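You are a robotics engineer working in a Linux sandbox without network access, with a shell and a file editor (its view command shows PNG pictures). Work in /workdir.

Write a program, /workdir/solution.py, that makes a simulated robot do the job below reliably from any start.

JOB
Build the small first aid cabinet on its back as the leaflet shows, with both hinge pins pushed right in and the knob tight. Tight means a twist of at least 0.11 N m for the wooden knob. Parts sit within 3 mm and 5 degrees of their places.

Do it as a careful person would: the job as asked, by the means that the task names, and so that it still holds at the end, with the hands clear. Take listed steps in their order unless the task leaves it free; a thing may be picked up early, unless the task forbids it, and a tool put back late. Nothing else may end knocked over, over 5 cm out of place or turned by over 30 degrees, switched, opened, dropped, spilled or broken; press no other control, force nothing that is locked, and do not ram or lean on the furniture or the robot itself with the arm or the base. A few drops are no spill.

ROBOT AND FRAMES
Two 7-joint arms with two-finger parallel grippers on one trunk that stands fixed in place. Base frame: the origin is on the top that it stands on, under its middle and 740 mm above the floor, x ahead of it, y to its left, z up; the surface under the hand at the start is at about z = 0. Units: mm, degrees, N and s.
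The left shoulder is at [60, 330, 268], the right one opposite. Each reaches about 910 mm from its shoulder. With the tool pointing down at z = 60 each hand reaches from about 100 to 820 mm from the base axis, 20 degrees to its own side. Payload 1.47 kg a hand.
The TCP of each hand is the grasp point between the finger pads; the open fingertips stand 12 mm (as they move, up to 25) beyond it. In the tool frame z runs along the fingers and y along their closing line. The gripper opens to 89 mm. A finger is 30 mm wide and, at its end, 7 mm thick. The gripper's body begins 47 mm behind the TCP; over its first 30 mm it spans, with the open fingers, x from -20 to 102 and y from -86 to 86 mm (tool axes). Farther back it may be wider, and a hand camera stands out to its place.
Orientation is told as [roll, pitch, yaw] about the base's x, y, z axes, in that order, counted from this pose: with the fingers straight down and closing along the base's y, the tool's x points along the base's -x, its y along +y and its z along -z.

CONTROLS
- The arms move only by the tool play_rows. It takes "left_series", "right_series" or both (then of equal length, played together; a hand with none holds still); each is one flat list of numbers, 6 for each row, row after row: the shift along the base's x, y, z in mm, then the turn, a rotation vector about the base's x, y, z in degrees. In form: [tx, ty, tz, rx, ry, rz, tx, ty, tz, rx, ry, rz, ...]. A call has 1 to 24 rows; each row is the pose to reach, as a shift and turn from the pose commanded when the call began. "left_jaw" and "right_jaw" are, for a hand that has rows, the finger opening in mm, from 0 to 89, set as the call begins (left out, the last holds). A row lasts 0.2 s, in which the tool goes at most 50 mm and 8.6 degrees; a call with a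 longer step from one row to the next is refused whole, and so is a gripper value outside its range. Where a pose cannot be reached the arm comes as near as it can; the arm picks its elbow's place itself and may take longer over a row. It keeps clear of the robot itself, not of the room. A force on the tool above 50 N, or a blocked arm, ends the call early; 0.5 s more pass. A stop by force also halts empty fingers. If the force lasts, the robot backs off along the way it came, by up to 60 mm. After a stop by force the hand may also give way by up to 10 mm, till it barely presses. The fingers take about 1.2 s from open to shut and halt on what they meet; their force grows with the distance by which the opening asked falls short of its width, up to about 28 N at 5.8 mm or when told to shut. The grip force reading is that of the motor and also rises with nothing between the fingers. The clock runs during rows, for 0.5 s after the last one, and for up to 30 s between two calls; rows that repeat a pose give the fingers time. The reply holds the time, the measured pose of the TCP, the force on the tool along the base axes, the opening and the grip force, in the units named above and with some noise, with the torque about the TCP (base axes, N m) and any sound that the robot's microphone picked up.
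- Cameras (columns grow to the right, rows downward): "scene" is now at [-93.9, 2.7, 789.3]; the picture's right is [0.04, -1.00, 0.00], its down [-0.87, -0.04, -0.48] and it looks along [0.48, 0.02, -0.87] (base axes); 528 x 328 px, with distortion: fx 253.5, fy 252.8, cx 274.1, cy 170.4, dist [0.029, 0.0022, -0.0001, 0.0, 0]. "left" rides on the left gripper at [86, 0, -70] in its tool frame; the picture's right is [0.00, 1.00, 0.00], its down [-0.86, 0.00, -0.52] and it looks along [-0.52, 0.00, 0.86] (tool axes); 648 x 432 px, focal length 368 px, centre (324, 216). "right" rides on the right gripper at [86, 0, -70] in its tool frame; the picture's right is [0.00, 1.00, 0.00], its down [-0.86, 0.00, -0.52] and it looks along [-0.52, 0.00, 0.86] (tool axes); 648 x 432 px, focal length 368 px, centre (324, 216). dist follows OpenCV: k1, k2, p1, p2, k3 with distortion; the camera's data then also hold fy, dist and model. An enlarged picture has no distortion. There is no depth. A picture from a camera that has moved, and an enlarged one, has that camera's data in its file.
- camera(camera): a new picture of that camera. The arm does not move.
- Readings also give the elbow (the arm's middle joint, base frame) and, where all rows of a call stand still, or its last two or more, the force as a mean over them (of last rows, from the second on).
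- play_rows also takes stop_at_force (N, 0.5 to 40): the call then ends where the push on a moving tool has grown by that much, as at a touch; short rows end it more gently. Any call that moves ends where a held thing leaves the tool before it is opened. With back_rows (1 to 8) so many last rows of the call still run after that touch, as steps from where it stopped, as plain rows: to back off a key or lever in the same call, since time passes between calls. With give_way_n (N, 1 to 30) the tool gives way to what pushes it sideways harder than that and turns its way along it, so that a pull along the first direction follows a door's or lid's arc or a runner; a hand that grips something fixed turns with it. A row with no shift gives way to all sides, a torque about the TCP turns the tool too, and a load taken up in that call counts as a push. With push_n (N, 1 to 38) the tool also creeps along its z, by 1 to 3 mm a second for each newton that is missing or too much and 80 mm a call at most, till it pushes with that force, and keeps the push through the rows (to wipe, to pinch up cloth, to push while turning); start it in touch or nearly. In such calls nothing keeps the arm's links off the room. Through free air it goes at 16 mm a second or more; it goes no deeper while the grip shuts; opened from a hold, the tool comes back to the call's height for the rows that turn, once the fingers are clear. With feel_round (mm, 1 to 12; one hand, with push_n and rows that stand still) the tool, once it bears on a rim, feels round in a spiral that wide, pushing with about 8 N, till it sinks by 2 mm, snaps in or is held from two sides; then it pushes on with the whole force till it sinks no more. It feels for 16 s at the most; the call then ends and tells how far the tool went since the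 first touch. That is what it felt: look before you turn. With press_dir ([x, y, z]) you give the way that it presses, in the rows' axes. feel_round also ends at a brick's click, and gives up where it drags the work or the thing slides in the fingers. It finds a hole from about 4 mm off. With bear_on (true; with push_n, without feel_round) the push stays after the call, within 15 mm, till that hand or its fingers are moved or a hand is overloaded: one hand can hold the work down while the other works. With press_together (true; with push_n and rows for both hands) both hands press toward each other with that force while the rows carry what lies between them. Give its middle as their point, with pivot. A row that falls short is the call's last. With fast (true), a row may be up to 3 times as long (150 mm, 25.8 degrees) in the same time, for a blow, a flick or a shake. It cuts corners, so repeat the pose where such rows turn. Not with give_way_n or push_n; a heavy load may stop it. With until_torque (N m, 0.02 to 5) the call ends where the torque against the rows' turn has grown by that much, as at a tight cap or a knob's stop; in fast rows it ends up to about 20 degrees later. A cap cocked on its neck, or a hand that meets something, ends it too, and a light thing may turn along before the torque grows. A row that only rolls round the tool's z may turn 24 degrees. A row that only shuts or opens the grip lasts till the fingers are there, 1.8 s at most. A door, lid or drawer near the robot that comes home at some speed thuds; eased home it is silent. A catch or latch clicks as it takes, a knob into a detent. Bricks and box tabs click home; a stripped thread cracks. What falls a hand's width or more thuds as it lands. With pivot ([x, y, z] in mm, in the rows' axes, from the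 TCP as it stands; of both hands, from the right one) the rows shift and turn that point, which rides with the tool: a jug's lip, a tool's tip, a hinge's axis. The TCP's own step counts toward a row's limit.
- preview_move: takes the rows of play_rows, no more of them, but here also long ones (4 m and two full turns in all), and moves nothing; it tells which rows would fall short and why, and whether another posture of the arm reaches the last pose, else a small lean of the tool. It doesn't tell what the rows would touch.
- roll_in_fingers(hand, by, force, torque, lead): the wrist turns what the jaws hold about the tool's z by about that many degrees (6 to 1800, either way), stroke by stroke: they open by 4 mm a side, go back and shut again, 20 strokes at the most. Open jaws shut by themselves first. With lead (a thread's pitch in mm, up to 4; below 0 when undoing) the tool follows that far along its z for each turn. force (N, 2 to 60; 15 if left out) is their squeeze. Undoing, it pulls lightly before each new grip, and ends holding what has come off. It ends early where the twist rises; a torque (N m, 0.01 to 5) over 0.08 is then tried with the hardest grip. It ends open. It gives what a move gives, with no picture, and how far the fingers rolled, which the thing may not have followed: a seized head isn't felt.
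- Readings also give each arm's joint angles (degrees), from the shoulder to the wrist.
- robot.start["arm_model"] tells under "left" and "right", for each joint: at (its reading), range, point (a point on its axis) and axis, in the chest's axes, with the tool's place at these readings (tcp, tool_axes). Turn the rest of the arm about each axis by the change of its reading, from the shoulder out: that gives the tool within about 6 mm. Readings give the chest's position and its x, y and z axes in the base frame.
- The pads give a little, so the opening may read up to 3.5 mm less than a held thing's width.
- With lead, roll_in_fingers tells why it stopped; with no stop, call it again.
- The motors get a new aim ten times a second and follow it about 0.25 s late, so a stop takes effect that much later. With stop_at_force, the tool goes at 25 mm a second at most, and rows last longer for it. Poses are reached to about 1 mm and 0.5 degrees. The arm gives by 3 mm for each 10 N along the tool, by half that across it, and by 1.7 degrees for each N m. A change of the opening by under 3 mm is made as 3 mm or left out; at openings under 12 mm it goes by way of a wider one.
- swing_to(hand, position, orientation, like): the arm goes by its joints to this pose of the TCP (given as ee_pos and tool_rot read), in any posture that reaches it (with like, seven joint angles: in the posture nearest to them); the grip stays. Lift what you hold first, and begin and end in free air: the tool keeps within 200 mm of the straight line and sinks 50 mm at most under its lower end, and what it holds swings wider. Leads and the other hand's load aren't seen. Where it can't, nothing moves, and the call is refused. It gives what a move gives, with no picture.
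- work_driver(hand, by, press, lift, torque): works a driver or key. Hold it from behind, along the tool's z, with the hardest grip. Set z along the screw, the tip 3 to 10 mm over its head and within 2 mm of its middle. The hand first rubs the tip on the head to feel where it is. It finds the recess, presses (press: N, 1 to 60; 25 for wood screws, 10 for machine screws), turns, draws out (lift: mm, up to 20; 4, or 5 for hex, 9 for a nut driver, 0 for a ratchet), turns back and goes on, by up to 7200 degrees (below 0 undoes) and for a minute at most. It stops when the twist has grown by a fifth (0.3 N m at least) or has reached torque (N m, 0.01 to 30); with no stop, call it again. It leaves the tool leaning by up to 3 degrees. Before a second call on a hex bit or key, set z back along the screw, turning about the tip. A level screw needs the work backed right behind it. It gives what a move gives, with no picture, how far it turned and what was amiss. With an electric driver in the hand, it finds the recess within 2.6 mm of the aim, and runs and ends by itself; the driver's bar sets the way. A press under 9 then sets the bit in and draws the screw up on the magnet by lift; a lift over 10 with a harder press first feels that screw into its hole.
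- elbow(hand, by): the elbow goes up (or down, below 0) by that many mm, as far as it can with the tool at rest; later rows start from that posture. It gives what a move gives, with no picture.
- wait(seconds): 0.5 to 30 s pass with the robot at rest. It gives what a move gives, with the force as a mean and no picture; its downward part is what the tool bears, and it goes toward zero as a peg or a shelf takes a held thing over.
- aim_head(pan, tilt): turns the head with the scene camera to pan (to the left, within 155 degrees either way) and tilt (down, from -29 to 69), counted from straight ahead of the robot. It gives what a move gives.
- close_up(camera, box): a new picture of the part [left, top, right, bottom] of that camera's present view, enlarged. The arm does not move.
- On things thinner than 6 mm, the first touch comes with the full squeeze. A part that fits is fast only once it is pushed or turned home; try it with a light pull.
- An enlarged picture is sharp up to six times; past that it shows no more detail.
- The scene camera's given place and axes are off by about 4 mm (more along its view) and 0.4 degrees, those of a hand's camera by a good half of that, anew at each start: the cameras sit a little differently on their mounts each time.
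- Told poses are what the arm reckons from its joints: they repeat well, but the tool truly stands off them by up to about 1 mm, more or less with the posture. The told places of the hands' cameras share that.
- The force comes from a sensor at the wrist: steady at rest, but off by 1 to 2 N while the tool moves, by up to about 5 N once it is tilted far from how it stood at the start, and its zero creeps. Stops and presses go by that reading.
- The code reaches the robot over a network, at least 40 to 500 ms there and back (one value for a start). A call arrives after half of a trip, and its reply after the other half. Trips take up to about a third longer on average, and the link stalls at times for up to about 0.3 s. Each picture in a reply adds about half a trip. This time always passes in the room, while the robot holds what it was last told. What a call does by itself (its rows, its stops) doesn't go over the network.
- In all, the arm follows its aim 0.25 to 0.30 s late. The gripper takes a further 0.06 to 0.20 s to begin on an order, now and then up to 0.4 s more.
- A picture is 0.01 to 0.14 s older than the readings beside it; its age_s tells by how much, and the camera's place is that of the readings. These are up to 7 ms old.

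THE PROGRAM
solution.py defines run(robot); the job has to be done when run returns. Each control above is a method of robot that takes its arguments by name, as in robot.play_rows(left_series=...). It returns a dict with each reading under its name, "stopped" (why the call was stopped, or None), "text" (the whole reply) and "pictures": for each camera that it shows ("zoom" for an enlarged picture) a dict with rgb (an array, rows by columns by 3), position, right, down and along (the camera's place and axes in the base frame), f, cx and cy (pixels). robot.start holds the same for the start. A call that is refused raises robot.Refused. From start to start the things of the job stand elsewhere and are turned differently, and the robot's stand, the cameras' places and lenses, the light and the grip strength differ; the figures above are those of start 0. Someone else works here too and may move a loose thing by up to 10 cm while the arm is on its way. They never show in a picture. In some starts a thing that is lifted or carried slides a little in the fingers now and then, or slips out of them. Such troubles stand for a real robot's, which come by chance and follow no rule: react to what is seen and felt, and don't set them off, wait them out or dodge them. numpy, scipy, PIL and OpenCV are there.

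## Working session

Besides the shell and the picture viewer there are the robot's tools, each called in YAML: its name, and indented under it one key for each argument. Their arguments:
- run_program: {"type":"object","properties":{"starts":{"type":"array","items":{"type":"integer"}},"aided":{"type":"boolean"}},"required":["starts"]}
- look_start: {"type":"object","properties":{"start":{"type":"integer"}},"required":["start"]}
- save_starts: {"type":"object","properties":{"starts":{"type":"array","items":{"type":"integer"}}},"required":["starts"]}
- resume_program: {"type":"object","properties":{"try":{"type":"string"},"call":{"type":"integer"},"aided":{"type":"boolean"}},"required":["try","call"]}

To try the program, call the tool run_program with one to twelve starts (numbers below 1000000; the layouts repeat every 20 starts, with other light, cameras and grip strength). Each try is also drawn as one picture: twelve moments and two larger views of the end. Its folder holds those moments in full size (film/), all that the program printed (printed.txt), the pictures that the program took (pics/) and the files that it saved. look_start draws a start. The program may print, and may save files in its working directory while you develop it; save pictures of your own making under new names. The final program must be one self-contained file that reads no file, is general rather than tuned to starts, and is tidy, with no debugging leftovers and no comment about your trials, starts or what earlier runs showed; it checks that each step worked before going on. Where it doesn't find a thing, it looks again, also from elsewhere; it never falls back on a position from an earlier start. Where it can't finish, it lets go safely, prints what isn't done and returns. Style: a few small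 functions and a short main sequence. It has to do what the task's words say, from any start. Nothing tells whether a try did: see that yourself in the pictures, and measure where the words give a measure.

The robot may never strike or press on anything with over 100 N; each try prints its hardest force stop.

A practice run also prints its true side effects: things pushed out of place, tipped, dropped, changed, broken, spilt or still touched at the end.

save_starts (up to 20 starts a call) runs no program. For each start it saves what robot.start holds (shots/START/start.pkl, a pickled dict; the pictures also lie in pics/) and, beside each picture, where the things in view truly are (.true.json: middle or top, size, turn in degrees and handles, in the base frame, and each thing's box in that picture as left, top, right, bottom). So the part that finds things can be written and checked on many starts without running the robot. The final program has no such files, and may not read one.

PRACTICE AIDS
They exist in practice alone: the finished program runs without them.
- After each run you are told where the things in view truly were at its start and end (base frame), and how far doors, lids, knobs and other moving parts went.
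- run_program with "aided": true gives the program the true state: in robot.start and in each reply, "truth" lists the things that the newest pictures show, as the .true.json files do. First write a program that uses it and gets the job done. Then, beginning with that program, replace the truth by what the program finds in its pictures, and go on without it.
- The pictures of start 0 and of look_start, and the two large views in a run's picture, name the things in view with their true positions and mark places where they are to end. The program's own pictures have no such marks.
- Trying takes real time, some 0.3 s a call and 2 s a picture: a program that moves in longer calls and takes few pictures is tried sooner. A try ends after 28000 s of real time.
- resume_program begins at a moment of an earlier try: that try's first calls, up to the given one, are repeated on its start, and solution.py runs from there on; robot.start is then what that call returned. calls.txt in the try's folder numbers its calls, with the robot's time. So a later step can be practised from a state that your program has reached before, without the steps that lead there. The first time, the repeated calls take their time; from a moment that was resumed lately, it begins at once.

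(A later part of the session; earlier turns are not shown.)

```bash
cd /workdir; cat dev/p2_vision.py dev/p3_hands.py
```

```text
# ---------------------------------------------------------------- seeing

class Picture:
    """A picture with its camera's pose, and the (pose, blocks) of the fingers in front of it."""

    def __init__(self, data, camera, screens=()):
        self.rgb = data["rgb"].astype(np.float32)
        self.f, self.centre = data["f"], np.array([data["cx"], data["cy"]]) - 0.5
        self.camera, self.screens = camera, list(screens)

    def project(self, points):
        p = apply(inv(self.camera), points)
        return self.centre + self.f * p[..., :2] / np.maximum(p[..., 2:], 1)

    def colours(self, uv):
        return cv2.remap(self.rgb, uv.astype(np.float32), None, cv2.INTER_LINEAR, borderMode=cv2.BORDER_REPLICATE)

    def shows(self, points, screens=()):
        """Which of the points are in the picture and behind none of the blocks."""
        uv = self.project(points)
        clear = np.all((uv > 3) & (uv < np.array(self.rgb.shape[1::-1]) - 4), axis=1)
        for T, blocks in [*self.screens, *screens]:
            eye = apply(inv(T), self.camera[:3, 3])
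            rays = apply(inv(T), points) - eye + 1e-9
            ends = (blocks - eye)[:, :, None] / rays
            enter, leave = ends.min(1).max(2), ends.max(1).min(2)
            clear &= ~np.any((enter < leave) & (leave > 0) & (enter < 1 - 1.5 / np.linalg.norm(rays, axis=1)), axis=0)
        return clear


def match_edges(pic, shape, T, reach, screens):
    """For the shape's edge points in view: the point, the outward normal in the picture,
    the pixels by which the edge truly lies farther out, and its contrast."""
    rows = shape.seen_from(apply(inv(T), pic.camera[:3, 3]))
    rows = rows[pic.shows(apply(T, rows[:, :3]), [(T, shape.blocks), *screens])]
    if not len(rows):
        return np.zeros((0, 3)), np.zeros((0, 2)), np.zeros(0), np.zeros(0)
    points = apply(T, rows[:, :3])
    uv = pic.project(points)
    along, out = (pic.project(apply(T, rows[:, :3] + rows[:, k:k + 3])) - uv for k in (3, 6))
    normal = unit(along)[:, ::-1] * (1, -1)
    normal *= np.where(np.sum(normal * out, 1) < 0, -1, 1)[:, None]
    width = np.clip(reach * pic.f / np.linalg.norm(points - pic.camera[:3, 3], axis=1), 2, 30)
    steps = np.arange(-width.max() - 4, width.max() + 4, 0.5)
    lines = uv[:, None] + steps[:, None] * normal[:, None]
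    colours = sum(pic.colours(lines + k * along[:, None]) for k in (-0.8, -0.4, 0, 0.4, 0.8)) / 5
    drop, light_drop = (-cv2.GaussianBlur(np.gradient(np.einsum("nsc,nc->ns", c, rows[:, 9:]), axis=1), (0, 1), 1.2)
                        for c in (7 * colours, colours ** 2.4))
    peak = (drop[:, 1:-1] >= drop[:, :-2]) & (drop[:, 1:-1] > drop[:, 2:]) & (abs(steps[1:-1]) < width[:, None] + 0.5)
    merit = np.where(peak, drop[:, 1:-1], 0) * np.exp(-0.5 * (steps[1:-1] / width[:, None]) ** 2)
    i, k = np.arange(len(rows)), merit.argmax(1) + 1
    contrast = np.where(merit.max(1) > 0, drop[i, k], 0)
    # A blurred edge is centred where the light, not the pixel value, falls fastest.
    k = np.clip(k, 3, len(steps) - 4)
    k += np.argmax([light_drop[i, k + j] for j in range(-2, 3)], axis=0) - 2
    before, top, after = (light_drop[i, k + j] for j in (-1, 0, 1))
    offset = steps[k] + 0.25 * np.clip((after - before) / np.maximum(2 * top - before - after, 1e-6), -1, 1)
    return points, normal, offset, contrast


def edge_slopes(pic, points, normal, frame):
    """How each edge point moves along its normal when the frame that carries it is nudged."""
    p = apply(inv(pic.camera), points)
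    grad = np.c_[normal, -np.sum(normal * p[:, :2], 1) / p[:, 2]] * pic.f / p[:, 2:]
    grad = grad @ pic.camera[:3, :3].T @ frame[:3, :3]
    return np.c_[grad, np.radians(np.cross(apply(inv(frame), points), grad))]


def edge_weights(offset, contrast, slack):
    return np.clip((contrast - 5) / 25, 0, 1) / (1 + (offset / slack) ** 2) ** 2


def fit(shape, guess, pics, spread, screens=(), reach=6.0):
    """The pose near the guess that suits the pictures best, and the share of edge points that
    agree with it. spread is how far the guess may be off along and about its six axes."""
    T, bleed = guess, 0.0
    prior = np.diag(1 / np.r_[spread, 0.1] ** 2)
    for now in np.geomspace(reach, 0.5, 9):
        H, g = prior.copy(), -prior @ np.r_[as_step(inv(guess) @ T), bleed]
        seen = agree = 0
        for pic in pics:
            points, normal, offset, contrast = match_edges(pic, shape, T, now, screens)
            scale = pic.f / np.linalg.norm(points - pic.camera[:3, 3], axis=1)
            J = np.c_[edge_slopes(pic, points, normal, T), np.ones(len(points))]
            w = edge_weights(offset - bleed, contrast, np.maximum(0.8 * now * scale, 0.8))
            H += J.T @ (J * w[:, None])
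            g += J.T @ (w * (offset - bleed))
            seen += len(points)
            agree += np.sum((abs(offset - bleed) < np.maximum(0.5 * scale, 1)) & (contrast > 8))
        step = np.linalg.solve(H, g)
        T, bleed = T @ nudge(step[:6]), bleed + step[6]
    return T, agree / max(seen, 20)


def fit_mount(shape, guess, pics):
    """The error in the camera's pose that makes its pictures of one level shape agree, and that shape's pose."""
    T, error, told = guess, np.eye(4), [pic.camera for pic in pics]
    prior = np.diag(1 / np.array([20, 20, 0.5, 0.1, 0.1, 5, 3, 3, 3, 0.3, 0.3, 0.3]) ** 2)
    for reach in np.geomspace(8, 1, 10):
        H, g = prior.copy(), -prior @ np.r_[as_step(inv(guess) @ T), as_step(error)]
        for pic in pics:
            points, normal, offset, contrast = match_edges(pic, shape, T, reach, [])
            J = np.c_[edge_slopes(pic, points, normal, T), -edge_slopes(pic, points, normal, pic.camera)]
            w = 0.1 * edge_weights(offset, contrast, reach)
            H += J.T @ (J * w[:, None])
            g += J.T @ (w * offset)
        step = np.linalg.solve(H, g)
        T, error = T @ nudge(step[:6]), error @ nudge(step[6:])
        for pic, camera in zip(pics, told):
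            pic.camera = camera @ error
    return error, T


# ---------------------------------------------------------------- hands

def camera_pose(data):
    T = pose(*data["position"])
    T[:3, :3] = Rotation.from_matrix(np.c_[data["right"], data["down"], data["along"]]).as_matrix()
    return T


def finger_reach(opening):
    """How far the fingertips stand beyond the grasp point."""
    return np.interp(opening, [12, 30, 45, 60, 70, 89], [25.2, 25, 23.8, 21, 18.5, 12])


class Hand:
    """One arm. Its pose has z up along the fingers, y along their closing line, and the camera towards -x."""

    def __init__(self, robot, name):
        self.robot, self.name, self.side = robot, name, 1 if name == "left" else -1
        self.reading = robot.start
        self.aim = self.now()
        self.mount = inv(self.aim) @ camera_pose(robot.start["pictures"][name])

    def read(self, key):
        return np.array(self.reading[f"{self.name}_{key}"])

    def now(self):
        return pose(*self.read("ee_pos"), *self.read("tool_rot")[::-1])

    def unwound(self, T):
        """The yaw of a pose, counted the way that the wrist gets there."""
        return wrap(yaw_of(T) - 150 * self.side) + 150 * self.side

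    def play(self, poses, jaw=None, **options):
        """Goes through the poses, a row each; tells whether that was stopped."""
        start = self.aim
        steps = np.round([np.r_[T[:3, 3] - start[:3, 3], as_step(T @ inv(start))[3:]] for T in poses], 1)
        options[f"{self.name}_series"] = steps.ravel().tolist()
        if jaw is not None:
            options[f"{self.name}_jaw"] = float(jaw)
        self.reading = self.robot.play_rows(**options)
        self.aim = pose(*start[:3, 3] + steps[-1, :3])
        self.aim[:3, :3] = (nudge(steps[-1]) @ start)[:3, :3]
        self.catch_up()
        return bool(self.reading["stopped"])

    def catch_up(self):
        """Keeps the reckoned aim of the arm as close to its reading as the arm follows."""
        now = self.now()
        lag = as_step(inv(now) @ self.aim)
        slack = np.array([1, 1, 1, 0.4, 0.4, 0.4])
        self.aim = now @ nudge(np.where(abs(lag) > 2 * slack, 0, np.clip(lag, -slack, slack)))

    def move(self, goal, stride=40.0, settle=1, **options):
        """A straight move that turns the wrist the way it can; tells whether it was stopped."""
        start = self.aim
        yaws = self.unwound(start), self.unwound(goal)
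        lean, shift = pose(yaw=-yaws[0]) @ start, goal[:3, 3] - start[:3, 3]
        tilt = as_step(pose(yaw=-yaws[1]) @ goal @ inv(lean))[3:]
        count = int(max(np.linalg.norm(shift) / stride, np.hypot(yaws[1] - yaws[0], np.linalg.norm(tilt)) / 7)) + 1
        path = []
        for share in np.arange(1, count + 1) / count:
            T = pose(yaw=yaws[0] + share * (yaws[1] - yaws[0])) @ nudge(np.r_[0, 0, 0, share * tilt]) @ lean
            T[:3, 3] = start[:3, 3] + share * shift
            path.append(T)
        path += [goal] * settle
        return any(self.play(path[i:i + 22], **options) for i in range(0, len(path), 22))

    def grip(self, opening):
        self.play([self.aim], jaw=opening)
        return float(self.read("grip_width"))

    def look(self, box=None):
        if box is None:
            data = self.robot.camera(camera=self.name)["pictures"][self.name]
        else:
            data = self.robot.close_up(camera=self.name, box=box)["pictures"]["zoom"]
        half = self.read("grip_width") / 2
        fingers = [block(34, 18, 47, -finger_reach(2 * half) - 2, 0, s * (half + 8)) for s in (-1, 1)]
        links = [block(36, 60, 47, 12, 0, s * (half + 29)) for s in (-1, 1)]
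        return Picture(data, self.now() @ self.mount, [(self.now(), np.array(fingers + links))])

    def viewpoint(self, target, distance, yaw, tilt=0.0):
        """The pose from which the camera looks at a point, tilt degrees forward of straight down."""
        T = pose(yaw=yaw, pitch=31 - tilt)
        T[:3, 3] = target - apply(T @ self.mount, (0, 0, distance))
        return T
```

```bash
cd /workdir; cat dev/devtools.py dev/t2.py dev/off.py dev/geo.py tab.py
```

```text
# ---- dev only
import pickle as _pk
np.set_printoptions(precision=2,suppress=True,linewidth=170)
PICS=[]
_look=Hand.look
def _lk(self,*a,**k):
    p=_look(self,*a,**k)
    PICS.append(dict(rgb=p.rgb.astype(np.uint8),f=p.f,cx=p.centre[0]+.5,cy=p.centre[1]+.5,camera=p.camera.copy(),screens=p.screens,hand=self.name,tool=self.now(),t=self.reading['t']))
    p.n=len(PICS)-1
    return p
Hand.look=_lk
def dump(**k): _pk.dump(dict(pics=PICS,**k),open('dump.pkl','wb'))
def xyy(T): return np.r_[T[:3,3],Rotation.from_matrix(T[:3,:3]).as_euler('xyz',degrees=True)]
def truth(robot,name):
    out={}
    for t in robot.start['truth']['things'] if isinstance(robot.start['truth'],dict) else robot.start['truth']:
        if t['name']==name: out[tuple(t['centre'])]=pose(t['centre'][0],t['centre'][1],t['foot_top_z'][1],t['yaw'])
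    return sorted(out.values(),key=lambda T:T[1,3])
def st(h,tag=''): print(tag,h.reading['t'],xyy(h.now()),'F',h.read('contact_force'),'M',h.read('ft_torque'),h.read('grip_width'),h.read('finger_force'),(h.reading['stopped'] or '')[:60],[l for l in h.reading['text'].split('\n') if 'sound' in l or 'hear' in l or 'reach' in l])
def calibrate(hand, panel):
    pics=[]
    for yaw,tilt,x,y,d in [(45,5,-60,0,340),(45,25,70,30,300),(130,15,0,60,280),(180,25,-70,0,300),(180,10,70,-20,330),(260,20,0,-50,300)]:
        hand.move(hand.viewpoint(apply(panel,(x*hand.side,y,0)),d,yaw*hand.side,tilt),settle=2)
        pics.append(hand.look())
    error,panel=fit_mount(PANEL,panel,pics)
    hand.mount=hand.mount@error
    print('cal',hand.name,as_step(error),xyy(panel),xyy(hand.mount))
    return panel
def travel(h,goal,z=200):
    up=h.aim.copy(); up[2,3]=max(z,up[2,3]); h.move(up,settle=0)
    over=goal.copy(); over[2,3]=max(z,over[2,3]); h.move(over,settle=0)
    h.move(goal,settle=2)
def level(T): return pose(*T[:3,3],yaw_of(T))
def run(robot):
    L,R=Hand(robot,'left'),Hand(robot,'right')
    panel=truth(robot,'cabinet back panel')[0]
    R.move(pose(330,-420,300,-90))
    panel=calibrate(L,panel)
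    hs=truth(robot,'hinge side')[0]@pose(0,7,-12); ps=truth(robot,'plain side')[0]
    ends=[T@pose(yaw=-90) for T in truth(robot,'end board')]; sh=[T@pose(yaw=-90) for T in truth(robot,'grooved shelf')]
    jobs=[(HINGE_SIDE,hs,pose(0,-83,66),11,0),(PLAIN_SIDE,ps,pose(0,83,66,180),11,0),(END_BOARD,ends[0],pose(126,0,66,-90),66,0),(END_BOARD,ends[1],pose(-126,0,66,-90),66,0),(SHELF,sh[0],pose(-42,0,58,-90),66,0),(SHELF,sh[1],pose(42,0,58,90),66,180)]
    built=[(PANEL,np.eye(4))]; rng=np.random.default_rng(0)
    for shape,T,place,depth,turn in jobs:
        g=pose(0,0,2,turn)
        travel(L,T@g@pose(0,0,50)); L.grip(26)
        T,s=fit(shape,T,[L.look()],[3,3,.3,.2,.1,1.5],reach=4); print('PART',xyy(T),s)
        L.move(level(T)@g,stop_at_force=8)
        L.grip(0); st(L,'shut')
        rel=inv(L.now())@T; print('rel',xyy(rel)); r=xyy(rel); rel=pose(r[0],0,r[2],round(r[5]/180)*180,r[4])
        L.look()
        L.move(pose(z=40)@L.aim,stride=10)
        travel(L,panel@place@pose(z=depth+30)@inv(rel))
        pic=L.look(); held=[(L.now()@rel,shape.blocks)]
        panel,s=fit(joined(built),panel,[pic],[3,3,.2,.05,.05,1],held,reach=3); print('cab',pic.n,xyy(panel),s)
        target=panel@place
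        if depth>20:
            pts=[]
            for shp,pl in built[1:3]:
                S,s=fit(shp,panel@pl,[pic],[.4,.4,.1,.05,.02,.2],held+[(panel,joined(built).blocks)],reach=1); print('   side',as_step(inv(panel@pl)@S),s)
        goal=level(target)@inv(rel)
        for k in range(14):
            off=pose(*(rng.normal(0,.5,2) if k>3 else (0,0)))
            L.move(pose(z=depth+3)@goal@off,settle=1)
            e0=as_step(inv(target)@L.now()@rel)
            stop=L.move(pose(z=depth-4)@goal@off,stride=1.5,stop_at_force=3)
            e=as_step(inv(target)@L.now()@rel)
            print('   peck',e0[:2],e-[0,0,depth,0,0,0],'STOP' if stop else 'in  ',L.read('contact_force'),L.read('ft_torque'))
            if k>9 and not stop: break
        else:
            L.move(pose(z=depth+1)@goal); L.play([L.aim]*2,push_n=8,feel_round=3); print(L.reading['text'][-400:]); print(as_step(inv(target)@L.now()@rel))
        stop=L.move(pose(z=-2)@goal,stride=5,stop_at_force=10); st(L,'seat'); print(as_step(inv(target)@L.now()@rel))
        L.grip(26); L.move(pose(z=60)@L.aim,settle=2)
        built.append((shape,place))
        pic=L.look(); panel,s=fit(joined(built),panel,[pic],[3,3,.2,.05,.05,1],reach=3); print('cab after',pic.n,xyy(panel),s)
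        S,s=fit(shape,panel@place,[pic],[1,1,.3,.05,.1,.5],[(panel,joined(built).blocks)],reach=1.5); print('   placed',as_step(inv(panel@place)@S),s)
    travel(L,L.viewpoint(panel[:3,3],330,180)); L.look()
    dump(panel=panel)
import sys,pickle,glob,json
import numpy as np
from PIL import Image, ImageDraw
import os
HERE=os.path.dirname(os.path.abspath(__file__))
for f in sorted(glob.glob(HERE+'/p[0-9]_*.py')): exec(compile(open(f).read(),f,'exec'))
np.set_printoptions(precision=2,suppress=True,linewidth=170)
def campose(d):
    T=np.eye(4); M=np.c_[d['right'],d['down'],d['along']]; T[:3,:3]=Rotation.from_matrix(M).as_matrix(); T[:3,3]=d['position']; return T
def overlay(pic,shape,T,screens=(),k=2,im=None):
    if im is None: im=Image.fromarray(pic.rgb.astype(np.uint8)).resize((pic.rgb.shape[1]*k,pic.rgb.shape[0]*k),Image.BICUBIC)
    d=ImageDraw.Draw(im)
    P,n,o,c=match_edges(pic,shape,T,.5,screens)
    if len(P):
        for (u,v),oo,cc in zip((pic.project(P)+.5)*k,o,c):
            d.ellipse([u-1.5,v-1.5,u+1.5,v+1.5],fill='cyan' if abs(oo)<1 and cc>8 else 'red')
    return im
def xyy(T): return np.r_[T[:3,3],Rotation.from_matrix(T[:3,:3]).as_euler('xyz',degrees=True)]
def load(run):
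    r=glob.glob(f'{HERE}/../runs/{run:03d}_*')[0]; D=pickle.load(open(r+'/dump.pkl','rb'))
    out=[]
    for d in D['pics']:
        p=Picture(d,d['camera'],d['screens']); p.tool=d['tool']; p.hand=d['hand']; p.t=d['t']; out.append(p)
    return out,D
def mont(ims,n,out='a'):
    ims=[Image.fromarray(i.rgb.astype(np.uint8)) if isinstance(i,Picture) else i for i in ims]
    w=max(i.width for i in ims); h=max(i.height for i in ims)
    M=Image.new('RGB',(w*n,h*((len(ims)+n-1)//n)))
    for k,i in enumerate(ims): M.paste(i,(w*(k%n),h*(k//n)))
    M.save(f'{HERE}/../pics/{out}.png')
import numpy as np, cv2, pickle
from PIL import Image, ImageDraw
def proj(c,P):
    d=np.asarray(P,float)-np.array(c['position']); z=d@np.array(c['along'])
    return np.stack([c['cx']+c['f']*(d@np.array(c['right']))/z-.5,c['cy']+c['f']*(d@np.array(c['down']))/z-.5],-1)
def back(c,u,v,z):
    d=np.array(c['along'])+(u+.5-c['cx'])/c['f']*np.array(c['right'])+(v+.5-c['cy'])/c['f']*np.array(c['down'])
    p=np.array(c['position']); return p+d*(z-p[2])/d[2]
def rect(c,o,yaw,xr,yr,s,grid=10,ex=None,ey=None):
    a=np.radians(yaw)
    if ex is None: ex=np.array([np.cos(a),np.sin(a),0]); ey=np.array([-np.sin(a),np.cos(a),0])
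    xs=np.arange(xr[0],xr[1],1/s); ys=np.arange(yr[1],yr[0],-1/s)
    P=np.array(o)+xs[None,:,None]*ex+ys[:,None,None]*ey
    uv=proj(c,P).astype(np.float32)
    im=cv2.remap(c['rgb'],uv[...,0],uv[...,1],cv2.INTER_CUBIC)
    I=Image.fromarray(im); d=ImageDraw.Draw(I)
    if grid:
        for x in np.arange(np.ceil(xr[0]/grid)*grid,xr[1],grid):
            u=(x-xr[0])*s; d.line([u,0,u,8],fill='red'); d.text((u+2,8),f'{x:.0f}',fill='red')
            for y in np.arange(np.ceil(yr[0]/grid)*grid,yr[1],grid):
                v=(yr[1]-y)*s; d.line([u-2,v,u+2,v],fill='red'); d.line([u,v-2,u,v+2],fill='red')
        for y in np.arange(np.ceil(yr[0]/grid)*grid,yr[1],grid):
            v=(yr[1]-y)*s; d.text((2,v),f'{y:.0f}',fill='red')
    return I
import json,collections
allt=collections.defaultdict(list)
for s in range(20):
    seen={}
    for c in ['scene','left','right']:
        for t in json.load(open(f'shots/{s}/pics/000_{c}.true.json'))['things']:
            seen[(t['name'],tuple(t['centre']))]=t
    for t in seen.values():
        allt[t['name']].append((s,t))
for n,l in allt.items():
    print(n, set(tuple(t['size']) for s,t in l), set(tuple(t['foot_top_z']) for s,t in l), set(k for s,t in l for k in t))
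    print('   '+'; '.join(f"{s}:{t['centre'][0]:.0f},{t['centre'][1]:.0f},{t['yaw']:.0f}" for s,t in l))
```

View /workdir/start0/pics/000_scene.png

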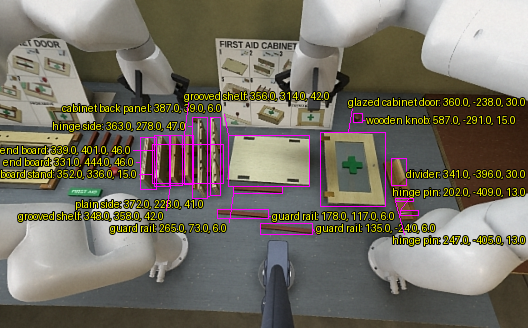

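```bash
cd /workdir; python3 tab.py; ls pics | head -100; ls runs/011_start0; cat shots/0/pics/000_scene.true.json | head -c 3000
```

```text
cabinet back panel {(280.0, 190.0, 12.0)} {(0.0, 12.0)} {'name', 'yaw', 'centre', 'foot_top_z', 'size', 'tilt', 'box'}
   0:387,39,-91; 1:404,-43,-89; 2:400,5,-96; 3:373,38,-94; 4:381,-75,-92; 5:384,-8,-90; 6:399,51,-81; 7:394,38,-86; 8:372,39,-90; 9:367,45,-88; 10:385,20,-90; 11:386,-49,-95; 12:387,22,-86; 13:405,-68,-97; 14:367,15,-89; 15:381,24,-92; 16:392,34,-96; 17:385,-55,-93; 18:379,19,-94; 19:316,-19,-90
hinge side {(280.0, 26.0, 89.0)} {(2.0, 91.0)} {'name', 'yaw', 'centre', 'foot_top_z', 'size', 'tilt'}
   0:363,278,-169; 1:305,206,166; 2:321,252,-176; 3:284,301,169; 4:295,208,163; 5:356,246,179; 6:398,303,-180; 7:363,300,-166; 8:354,293,-166; 9:339,307,168; 10:365,252,180; 11:337,201,-167; 12:336,304,170; 13:303,207,164; 14:379,295,173; 15:299,302,-166; 16:334,290,-174; 17:273,192,170; 18:380,281,163; 19:258,239,-172
plain side {(280.0, 12.0, 77.0)} {(2.0, 79.0)} {'name', 'yaw', 'centre', 'foot_top_z', 'size', 'tilt', 'box'}
   0:372,228,-169; 1:293,157,166; 2:324,201,-176; 3:275,251,169; 4:280,160,163; 5:355,195,179; 6:398,252,-180; 7:375,251,-166; 8:366,244,-166; 9:328,257,168; 10:365,201,180; 11:348,152,-167; 12:327,254,170; 13:289,158,164; 14:373,245,173; 15:311,253,-166; 16:339,240,-174; 17:264,142,170; 18:364,233,163; 19:265,188,-172
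end board {(12.0, 163.0, 66.0)} {(13.0, 79.0)} {'name', 'yaw', 'centre', 'foot_top_z', 'size', 'tilt'}
   0:331,444,-79; 0:339,401,-79; 1:346,370,-104; 1:336,327,-104; 2:310,421,-86; 2:313,377,-86; 3:315,468,-101; 3:307,424,-101; 4:345,370,-107; 4:332,328,-107; 5:360,415,-91; 5:359,371,-91; 6:397,472,-90; 6:397,428,-90; 7:322,464,-76; 7:333,422,-76; 8:313,457,-76; 8:323,414,-76; 9:373,472,-102; 9:364,429,-102; 10:366,421,-90; 10:365,377,-90; 11:300,367,-77; 11:310,324,-77; 12:366,471,-100; 12:358,427,-100; 13:351,369,-106; 13:339,327,-106; 14:398,463,-97; 14:393,420,-97; 15:259,467,-76; 15:270,424,-76; 16:317,459,-84; 16:321,415,-84; 17:302,358,-100; 17:295,315,-100; 18:430,442,-107; 18:417,400,-107; 19:234,406,-82; 19:240,363,-82
grooved shelf {(12.0, 163.0, 58.0)} {(13.0, 71.0)} {'name', 'yaw', 'centre', 'foot_top_z', 'size', 'tilt'}
   0:348,358,-79; 0:356,314,-79; 1:325,285,-104; 1:314,242,-104; 2:316,333,-86; 2:318,289,-86; 3:299,381,-101; 3:291,338,-101; 4:319,286,-107; 4:306,244,-107; 5:358,327,-91; 5:357,283,-91; 6:397,384,-90; 6:397,340,-90; 7:343,379,-76; 7:354,336,-76; 8:334,372,-76; 8:345,329,-76; 9:355,386,-102; 9:346,343,-102; 10:365,333,-90; 10:365,289,-90; 11:319,281,-77; 11:329,238,-77; 12:350,384,-100; 12:343,341,-100; 13:326,285,-106; 13:314,242,-106; 14:388,376,-97; 14:383,332,-97; 15:280,381,-76; 15:290,339,-76; 16:326,371,-84; 16:330,327,-84; 17:287,272,-100; 17:280,228,-100; 18:404,359,-107; 18:391,317,-107; 19:246,319,-82; 19:253,275,-82
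divider {(79.0, 9.0, 50.0)} {(5.0, 55.0)} {'name', 'yaw', 'centre', 'foot_top_z', 'size', 'tilt', 'box'}
   0:341,-396,6; 1:329,-496,13; 2:286,-448,21; 3:361,-428,5; 4:303,-513,-3; 5:360,-489,-13; 6:355,-398,13; 7:350,-406,3; 8:374,-434,0; 9:367,-418,-13; 10:355,-451,-28; 11:241,-483,12; 12:344,-404,14; 13:347,-571,-35; 14:313,-399,4; 15:318,-431,-7; 16:323,-438,0; 17:261,-555,-35; 18:321,-445,-21; 19:320,-449,-5
guard rail {(12.0, 163.0, 12.0)} {(0.0, 12.0)} {'name', 'yaw', 'centre', 'foot_top_z', 'size', 'tilt'}
   0:178,117,-2; 0:135,-24,-3; 0:265,73,-1; 1:149,13,-9; 1:154,-185,-1; 1:263,-50,12; 2:160,69,13; 2:177,-116,-21; 2:233,75,-3; 3:144,46,16; 3:200,-75,0; 3:239,-36,3; 4:145,-48,-9; 4:188,-230,-2; 4:224,-59,-1; 5:150,-1,7; 5:200,-125,0; 5:244,-39,7; 6:177,169,11; 6:186,-141,-4; 6:222,-31,1; 7:189,130,5; 7:158,-83,17; 7:231,46,5; 8:131,41,18; 8:192,-95,6; 8:211,90,-7; 9:141,31,10; 9:193,-109,2; 9:239,28,4; 10:191,158,-6; 10:156,-40,22; 10:224,-36,-4; 11:191,9,19; 11:162,-207,-18; 11:250,-52,1; 12:165,119,-30; 12:197,-58,0; 12:239,48,-4; 13:130,-51,-18; 13:196,-194,-2; 13:223,0,-13; 14:179,126,13; 14:158,-70,16; 14:230,29,-4; 15:178,103,17; 15:150,-81,-9; 15:242,36,9; 16:132,8,-15; 16:193,-103,5; 16:240,72,4; 17:141,-16,-15; 17:174,-205,-9; 17:218,-15,7; 18:162,142,19; 18:170,-32,21; 18:245,36,0; 19:99,63,5; 19:126,-178,3; 19:170,-52,9
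glazed cabinet door {(280.0, 192.0, 24.0)} {(18.0, 42.0)} {'name', 'yaw', 'centre', 'foot_top_z', 'size', 'tilt', 'box'}
   0:360,-238,180; 1:367,-316,-178; 2:371,-275,179; 3:367,-247,-176; 4:367,-344,-179; 5:362,-273,-180; 6:374,-243,-178; 7:360,-238,180; 8:365,-249,177; 9:360,-238,180; 10:360,-238,180; 11:366,-327,178; 12:360,-238,180; 13:374,-338,179; 14:360,-238,180; 15:360,-238,180; 16:373,-250,180; 17:366,-323,-179; 18:360,-238,180; 19:313,-276,179
hinge pin {(54.0, 12.0, 12.0)} {(7.0, 19.0)} {'name', 'yaw', 'centre', 'foot_top_z', 'size', 'tilt'}
   0:202,-409,-84; 0:247,-405,-84; 1:236,-517,-77; 5:223,-457,-103; 5:267,-468,-103; 6:218,-429,-77; 6:262,-419,-77; 7:211,-413,-87; 7:255,-411,-87; 8:234,-434,-90; 8:279,-434,-90; 10:231,-386,-118; 12:209,-438,-76; 12:252,-427,-76; 14:218,-406,-86; 15:224,-419,-97; 16:228,-438,-90; 18:190,-396,-111; 18:232,-412,-111; 19:225,-440,-95
wooden knob {(30.0, 30.0, 30.0)} {(0.0, 30.0)} {'name', 'yaw', 'centre', 'foot_top_z', 'size', 'tilt', 'box'}
   0:587,-291,-122; 1:495,-521,-89; 2:385,-442,-107; 3:505,-426,-114; 4:593,-488,-67; 5:503,-420,-102; 6:486,-386,-99; 7:575,-392,-127; 8:547,-395,-52; 9:496,-375,-109; 10:577,-288,-128; 11:365,-497,-84; 12:443,-435,-120; 13:547,-500,-105; 14:539,-319,-88; 15:538,-359,-100; 16:432,-385,-77; 17:514,-501,-74; 18:503,-407,-52; 19:497,-360,-109
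board stand {(256.0, 112.0, 30.0)} {(0.0, 30.0)} {'name', 'yaw', 'centre', 'foot_top_z', 'size', 'tilt', 'box'}
   0:352,336,-79; 1:320,263,-104; 2:317,311,-86; 3:295,360,-101; 4:312,265,-107; 5:357,305,-91; 7:349,358,-76; 9:351,365,-102; 10:365,311,-90; 11:324,259,-77; 12:346,362,-100; 13:320,263,-106; 14:385,354,-97; 15:285,360,-76; 16:328,349,-84; 17:283,250,-100
door rest {(244.0, 130.0, 18.0)} {(0.0, 18.0)} {'name', 'yaw', 'centre', 'foot_top_z', 'size', 'tilt', 'box'}
   1:367,-323,2; 2:371,-282,-1; 3:368,-254,4; 4:367,-350,1; 11:366,-334,-2; 13:374,-344,-1; 14:360,-245,0; 15:360,-245,0; 17:366,-329,1; 19:312,-283,-1
leaflet {(420.0, 193.0, 265.0)} {(0.0, 265.0)} {'name', 'yaw', 'centre', 'foot_top_z', 'size', 'tilt', 'box'}
   2:632,-15,-90; 4:629,-80,-90; 6:629,20,-90; 9:633,37,-90; 10:622,19,-90; 11:629,-80,-90; 13:629,-80,-90; 16:629,20,-90; 17:624,-84,-89; 18:619,-20,-90; 19:579,-30,-90
pin block {(56.0, 210.0, 16.0)} {(0.0, 16.0)} {'name', 'yaw', 'centre', 'foot_top_z', 'size', 'tilt'}
   3:306,-433,-85
red knob {(32.0, 32.0, 31.0)} {(0.0, 31.0)} {'name', 'yaw', 'centre', 'foot_top_z', 'size', 'tilt'}
   8:305,565,-90
short glazing bead {(11.0, 92.0, 17.0)} {(0.0, 17.0)} {'name', 'yaw', 'centre', 'foot_top_z', 'size', 'tilt'}
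   9:415,560,-90
a.png
b.png
b1.png
b2.png
b3.png
b4.png
mont0.png
mont1.png
calls.txt
dump.pkl
film
film.png
pics
printed.txt
solution.py
{"time_s": 0.0, "things": [{"name": "cabinet back panel", "centre": [387.0, 39.0, 6.0], "size": [280.0, 190.0, 12.0], "yaw": -91.0, "tilt": 0, "foot_top_z": [0.0, 12.0], "box": [228, 135, 309, 186]}, {"name": "hinge side", "centre": [363.0, 278.0, 47.0], "size": [280.0, 26.0, 89.0], "yaw": -169.0, "tilt": 0, "foot_top_z": [2.0, 91.0], "box": [192, 117, 207, 198]}, {"name": "plain side", "centre": [372.0, 228.0, 41.0], "size": [280.0, 12.0, 77.0], "yaw": -169.0, "tilt": 0, "foot_top_z": [2.0, 79.0], "box": [210, 117, 220, 195]}, {"name": "end board", "centre": [331.0, 444.0, 46.0], "size": [12.0, 163.0, 66.0], "yaw": -79.0, "tilt": 0, "foot_top_z": [13.0, 79.0], "box": [140, 137, 156, 189]}, {"name": "grooved shelf", "centre": [348.0, 358.0, 42.0], "size": [12.0, 163.0, 58.0], "yaw": -79.0, "tilt": 0, "foot_top_z": [13.0, 71.0], "box": [170, 135, 182, 185]}, {"name": "end board", "centre": [339.0, 401.0, 46.0], "size": [12.0, 163.0, 66.0], "yaw": -79.0, "tilt": 0, "foot_top_z": [13.0, 79.0], "box": [154, 135, 169, 186]}, {"name": "grooved shelf", "centre": [356.0, 314.0, 42.0], "size": [12.0, 163.0, 58.0], "yaw": -79.0, "tilt": 0, "foot_top_z": [13.0, 71.0], "box": [184, 135, 193, 184]}, {"name": "divider", "centre": [341.0, -396.0, 30.0], "size": [79.0, 9.0, 50.0], "yaw": 6.0, "tilt": 0, "foot_top_z": [5.0, 55.0], "box": [391, 158, 406, 185]}, {"name": "guard rail", "centre": [178.0, 117.0, 6.0], "size": [12.0, 163.0, 12.0], "yaw": -2.0, "tilt": 0, "foot_top_z": [0.0, 12.0], "box": [217, 209, 268, 218]}, {"name": "guard rail", "centre": [135.0, -24.0, 6.0], "size": [12.0, 163.0, 12.0], "yaw": -3.0, "tilt": 0, "foot_top_z": [0.0, 12.0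], "box": [260, 223, 312, 234]}, {"name": "guard rail", "centre": [265.0, 73.0, 6.0], "size": [12.0, 163.0, 12.0], "yaw": -1.0, "tilt": 0, "foot_top_z": [0.0, 12.0], "box": [233, 186, 282, 193]}, {"name": "glazed cabinet door", "centre": [360.0, -238.0, 30.0], "size": [280.0, 192.0, 24.0], "yaw": 180.0, "tilt": 0, "foot_top_z": [18.0, 42.0], "box": [320, 132, 385, 206]}, {"name": "hinge pin", "centre": [202.0, -409.0, 13.0], "size": [54.0, 12.0, 12.0], "yaw": -84.0, "tilt": 0, "foot_top_z": [7.0, 19.0], "box": [400, 210, 418, 215]}, {"name": "hinge pin", "centre": [247.0, -405.0, 13.0], "size": [54.0, 12.0, 12.0], "yaw": -84.0, "tilt": 0, "foot_top_z": [7.0, 19.0], "box": [395, 198, 413, 201]}, {"name": "wooden knob", "centre": [587.0, -291.0, 15.0], "size": [30.0, 30.0, 30.0], "yaw": -122.0, "tilt": 0, "foot_top_z": [0.0, 30.0], "box": [353, 113, 362, 122]}, {"name": "board stand", "centre": [352.0, 336.0, 15.0], "size": [256.0, 112.0, 30.0], "yaw": -79.0, "tilt": 0, "foot_top_z": [0.0, 30.0], "box": [152, 144, 223, 183]}]}
```

View /workdir/runs/011_start0/film.png

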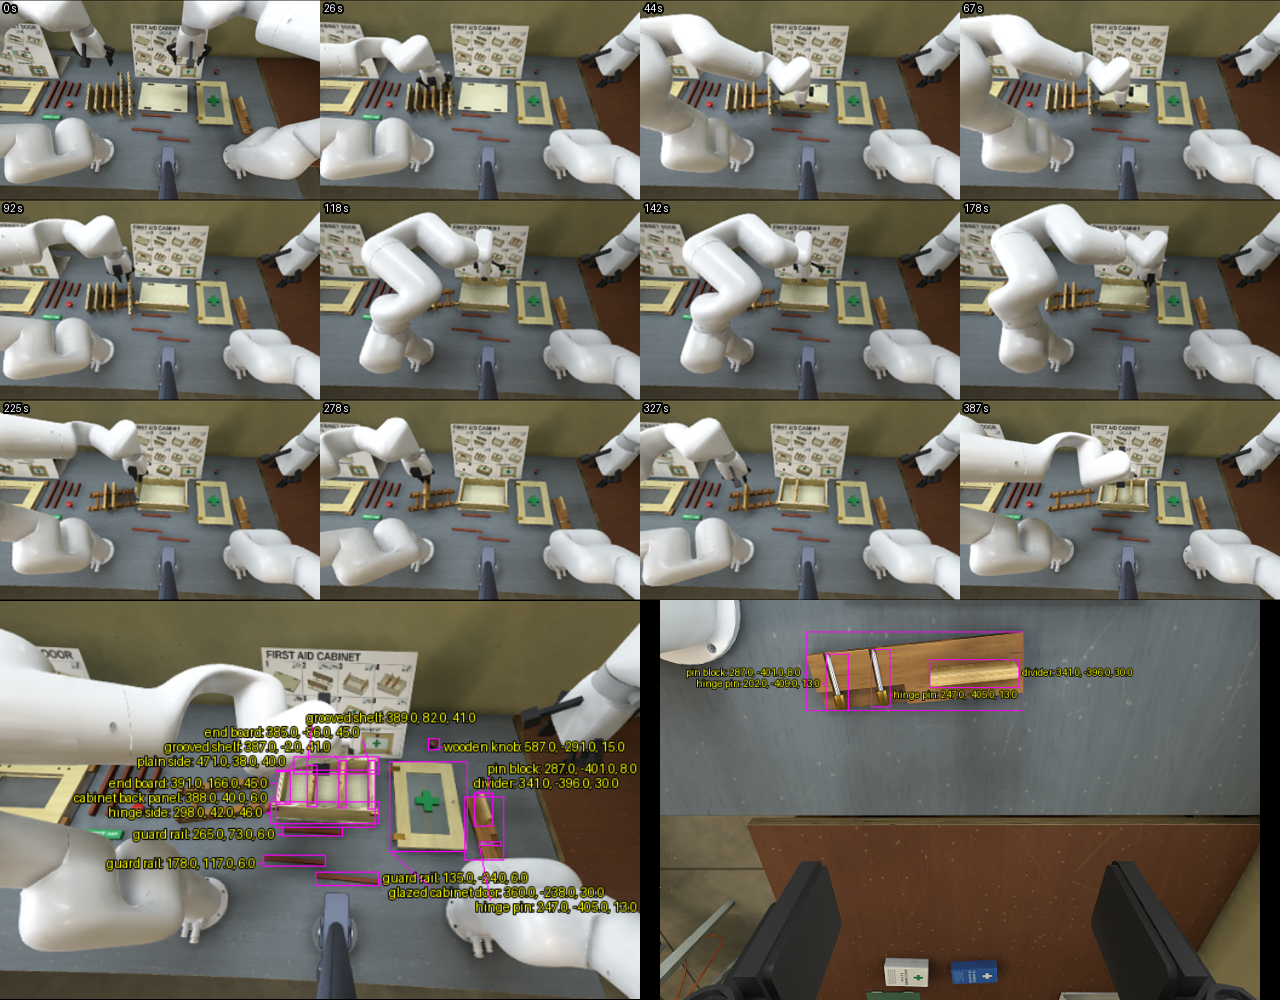

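```bash
cd /workdir; for r in runs/*; do echo $r $(ls $r | tr '\n' ' ') $(ls $r/pics 2>/dev/null | wc -l); done; cat dev/mont.py; ls runs/003_start0/pics runs/004_start0/pics runs/005_start0/pics | grep png | tr '\n' ' '
```

```text
runs/002_start1 pics 6
runs/003_start0 calls.txt film film.png pics printed.txt solution.py 22
runs/004_start0 calls.txt film film.png leaf0.png leaf1.png leaf2.png pics printed.txt solution.py 32
runs/005_start0 P.pkl calls.txt door.png film film.png leaf0.png panel.png pics pins.png pins_b.png pins_bz.png pins_bz2.png pinsz.png pinsz2.png printed.txt solution.py stand.png stand_b.png stand_c.png 38
runs/006_start0 calls.txt film film.png pics printed.txt solution.py 8
runs/007_start0 P.pkl calls.txt cl0.png cl1.png cl2.png cl3.png cl4.png cl5.png cr0.png cr1.png cr2.png cr3.png cr4.png cr5.png door0.png door0z0.png door0z1.png door0z2.png door0z3.png door1.png door1z0.png door1z1.png door1z2.png film film.png knob.png knobz.png pics pre.png printed.txt solution.py stand0.png stand0z0.png stand0z1.png stand0z2.png stand0z3.png stand1.png stand1z.png stand1z2.png 70
runs/008_start0 calls.txt film film.png pics printed.txt solution.py 12
runs/009_start0 calls.txt film film.png log.pkl pics printed.txt solution.py 6
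runs/010_start0 calls.txt dump.pkl film film.png pics printed.txt solution.py 54
runs/011_start0 calls.txt dump.pkl film film.png pics printed.txt solution.py 68
import sys,numpy as np
from PIL import Image
out=sys.argv[1]; n=int(sys.argv[2]); fs=sys.argv[3:]
ims=[Image.open(f).convert('RGB') for f in fs]
w=max(i.width for i in ims); h=max(i.height for i in ims)
M=Image.new('RGB',(w*n,h*((len(ims)+n-1)//n)))
for k,i in enumerate(ims): M.paste(i,(w*(k%n),h*(k//n)))
M.save(out)
000_left.png 000_right.png 000_scene.png 003_zoom.png 006_right.png 007_zoom.png 008_zoom.png 009_zoom.png 010_zoom.png 011_zoom.png 012_zoom.png 000_left.png 000_right.png 000_scene.png 002_right.png 003_zoom.png 004_zoom.png 005_zoom.png 006_zoom.png 007_zoom.png 008_zoom.png 009_zoom.png 010_zoom.png 011_zoom.png 012_zoom.png 013_zoom.png 014_zoom.png 000_left.png 000_right.png 000_scene.png 003_zoom.png 004_zoom.png 005_zoom.png 006_zoom.png 009_right.png 011_right.png 013_right.png 016_right.png 017_zoom.png 018_zoom.png 020_right.png 021_zoom.png 022_zoom.png 026_left.png 028_left.png 032_left.png 
```

```bash
cd /workdir; python3 dev/mont.py pics/a.png 2 runs/004_start0/leaf0.png runs/004_start0/leaf1.png runs/004_start0/leaf2.png; python3 dev/mont.py pics/b.png 2 runs/007_start0/door0.png runs/007_start0/door1.png runs/005_start0/pins_b.png runs/005_start0/pins_bz.png runs/007_start0/knob.png runs/007_start0/knobz.png; python3 -c "
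from PIL import Image
for f in ['pics/a.png','pics/b.png']: print(Image.open(f).size)"
```

```text
(2592, 1728)
(1296, 1296)
```

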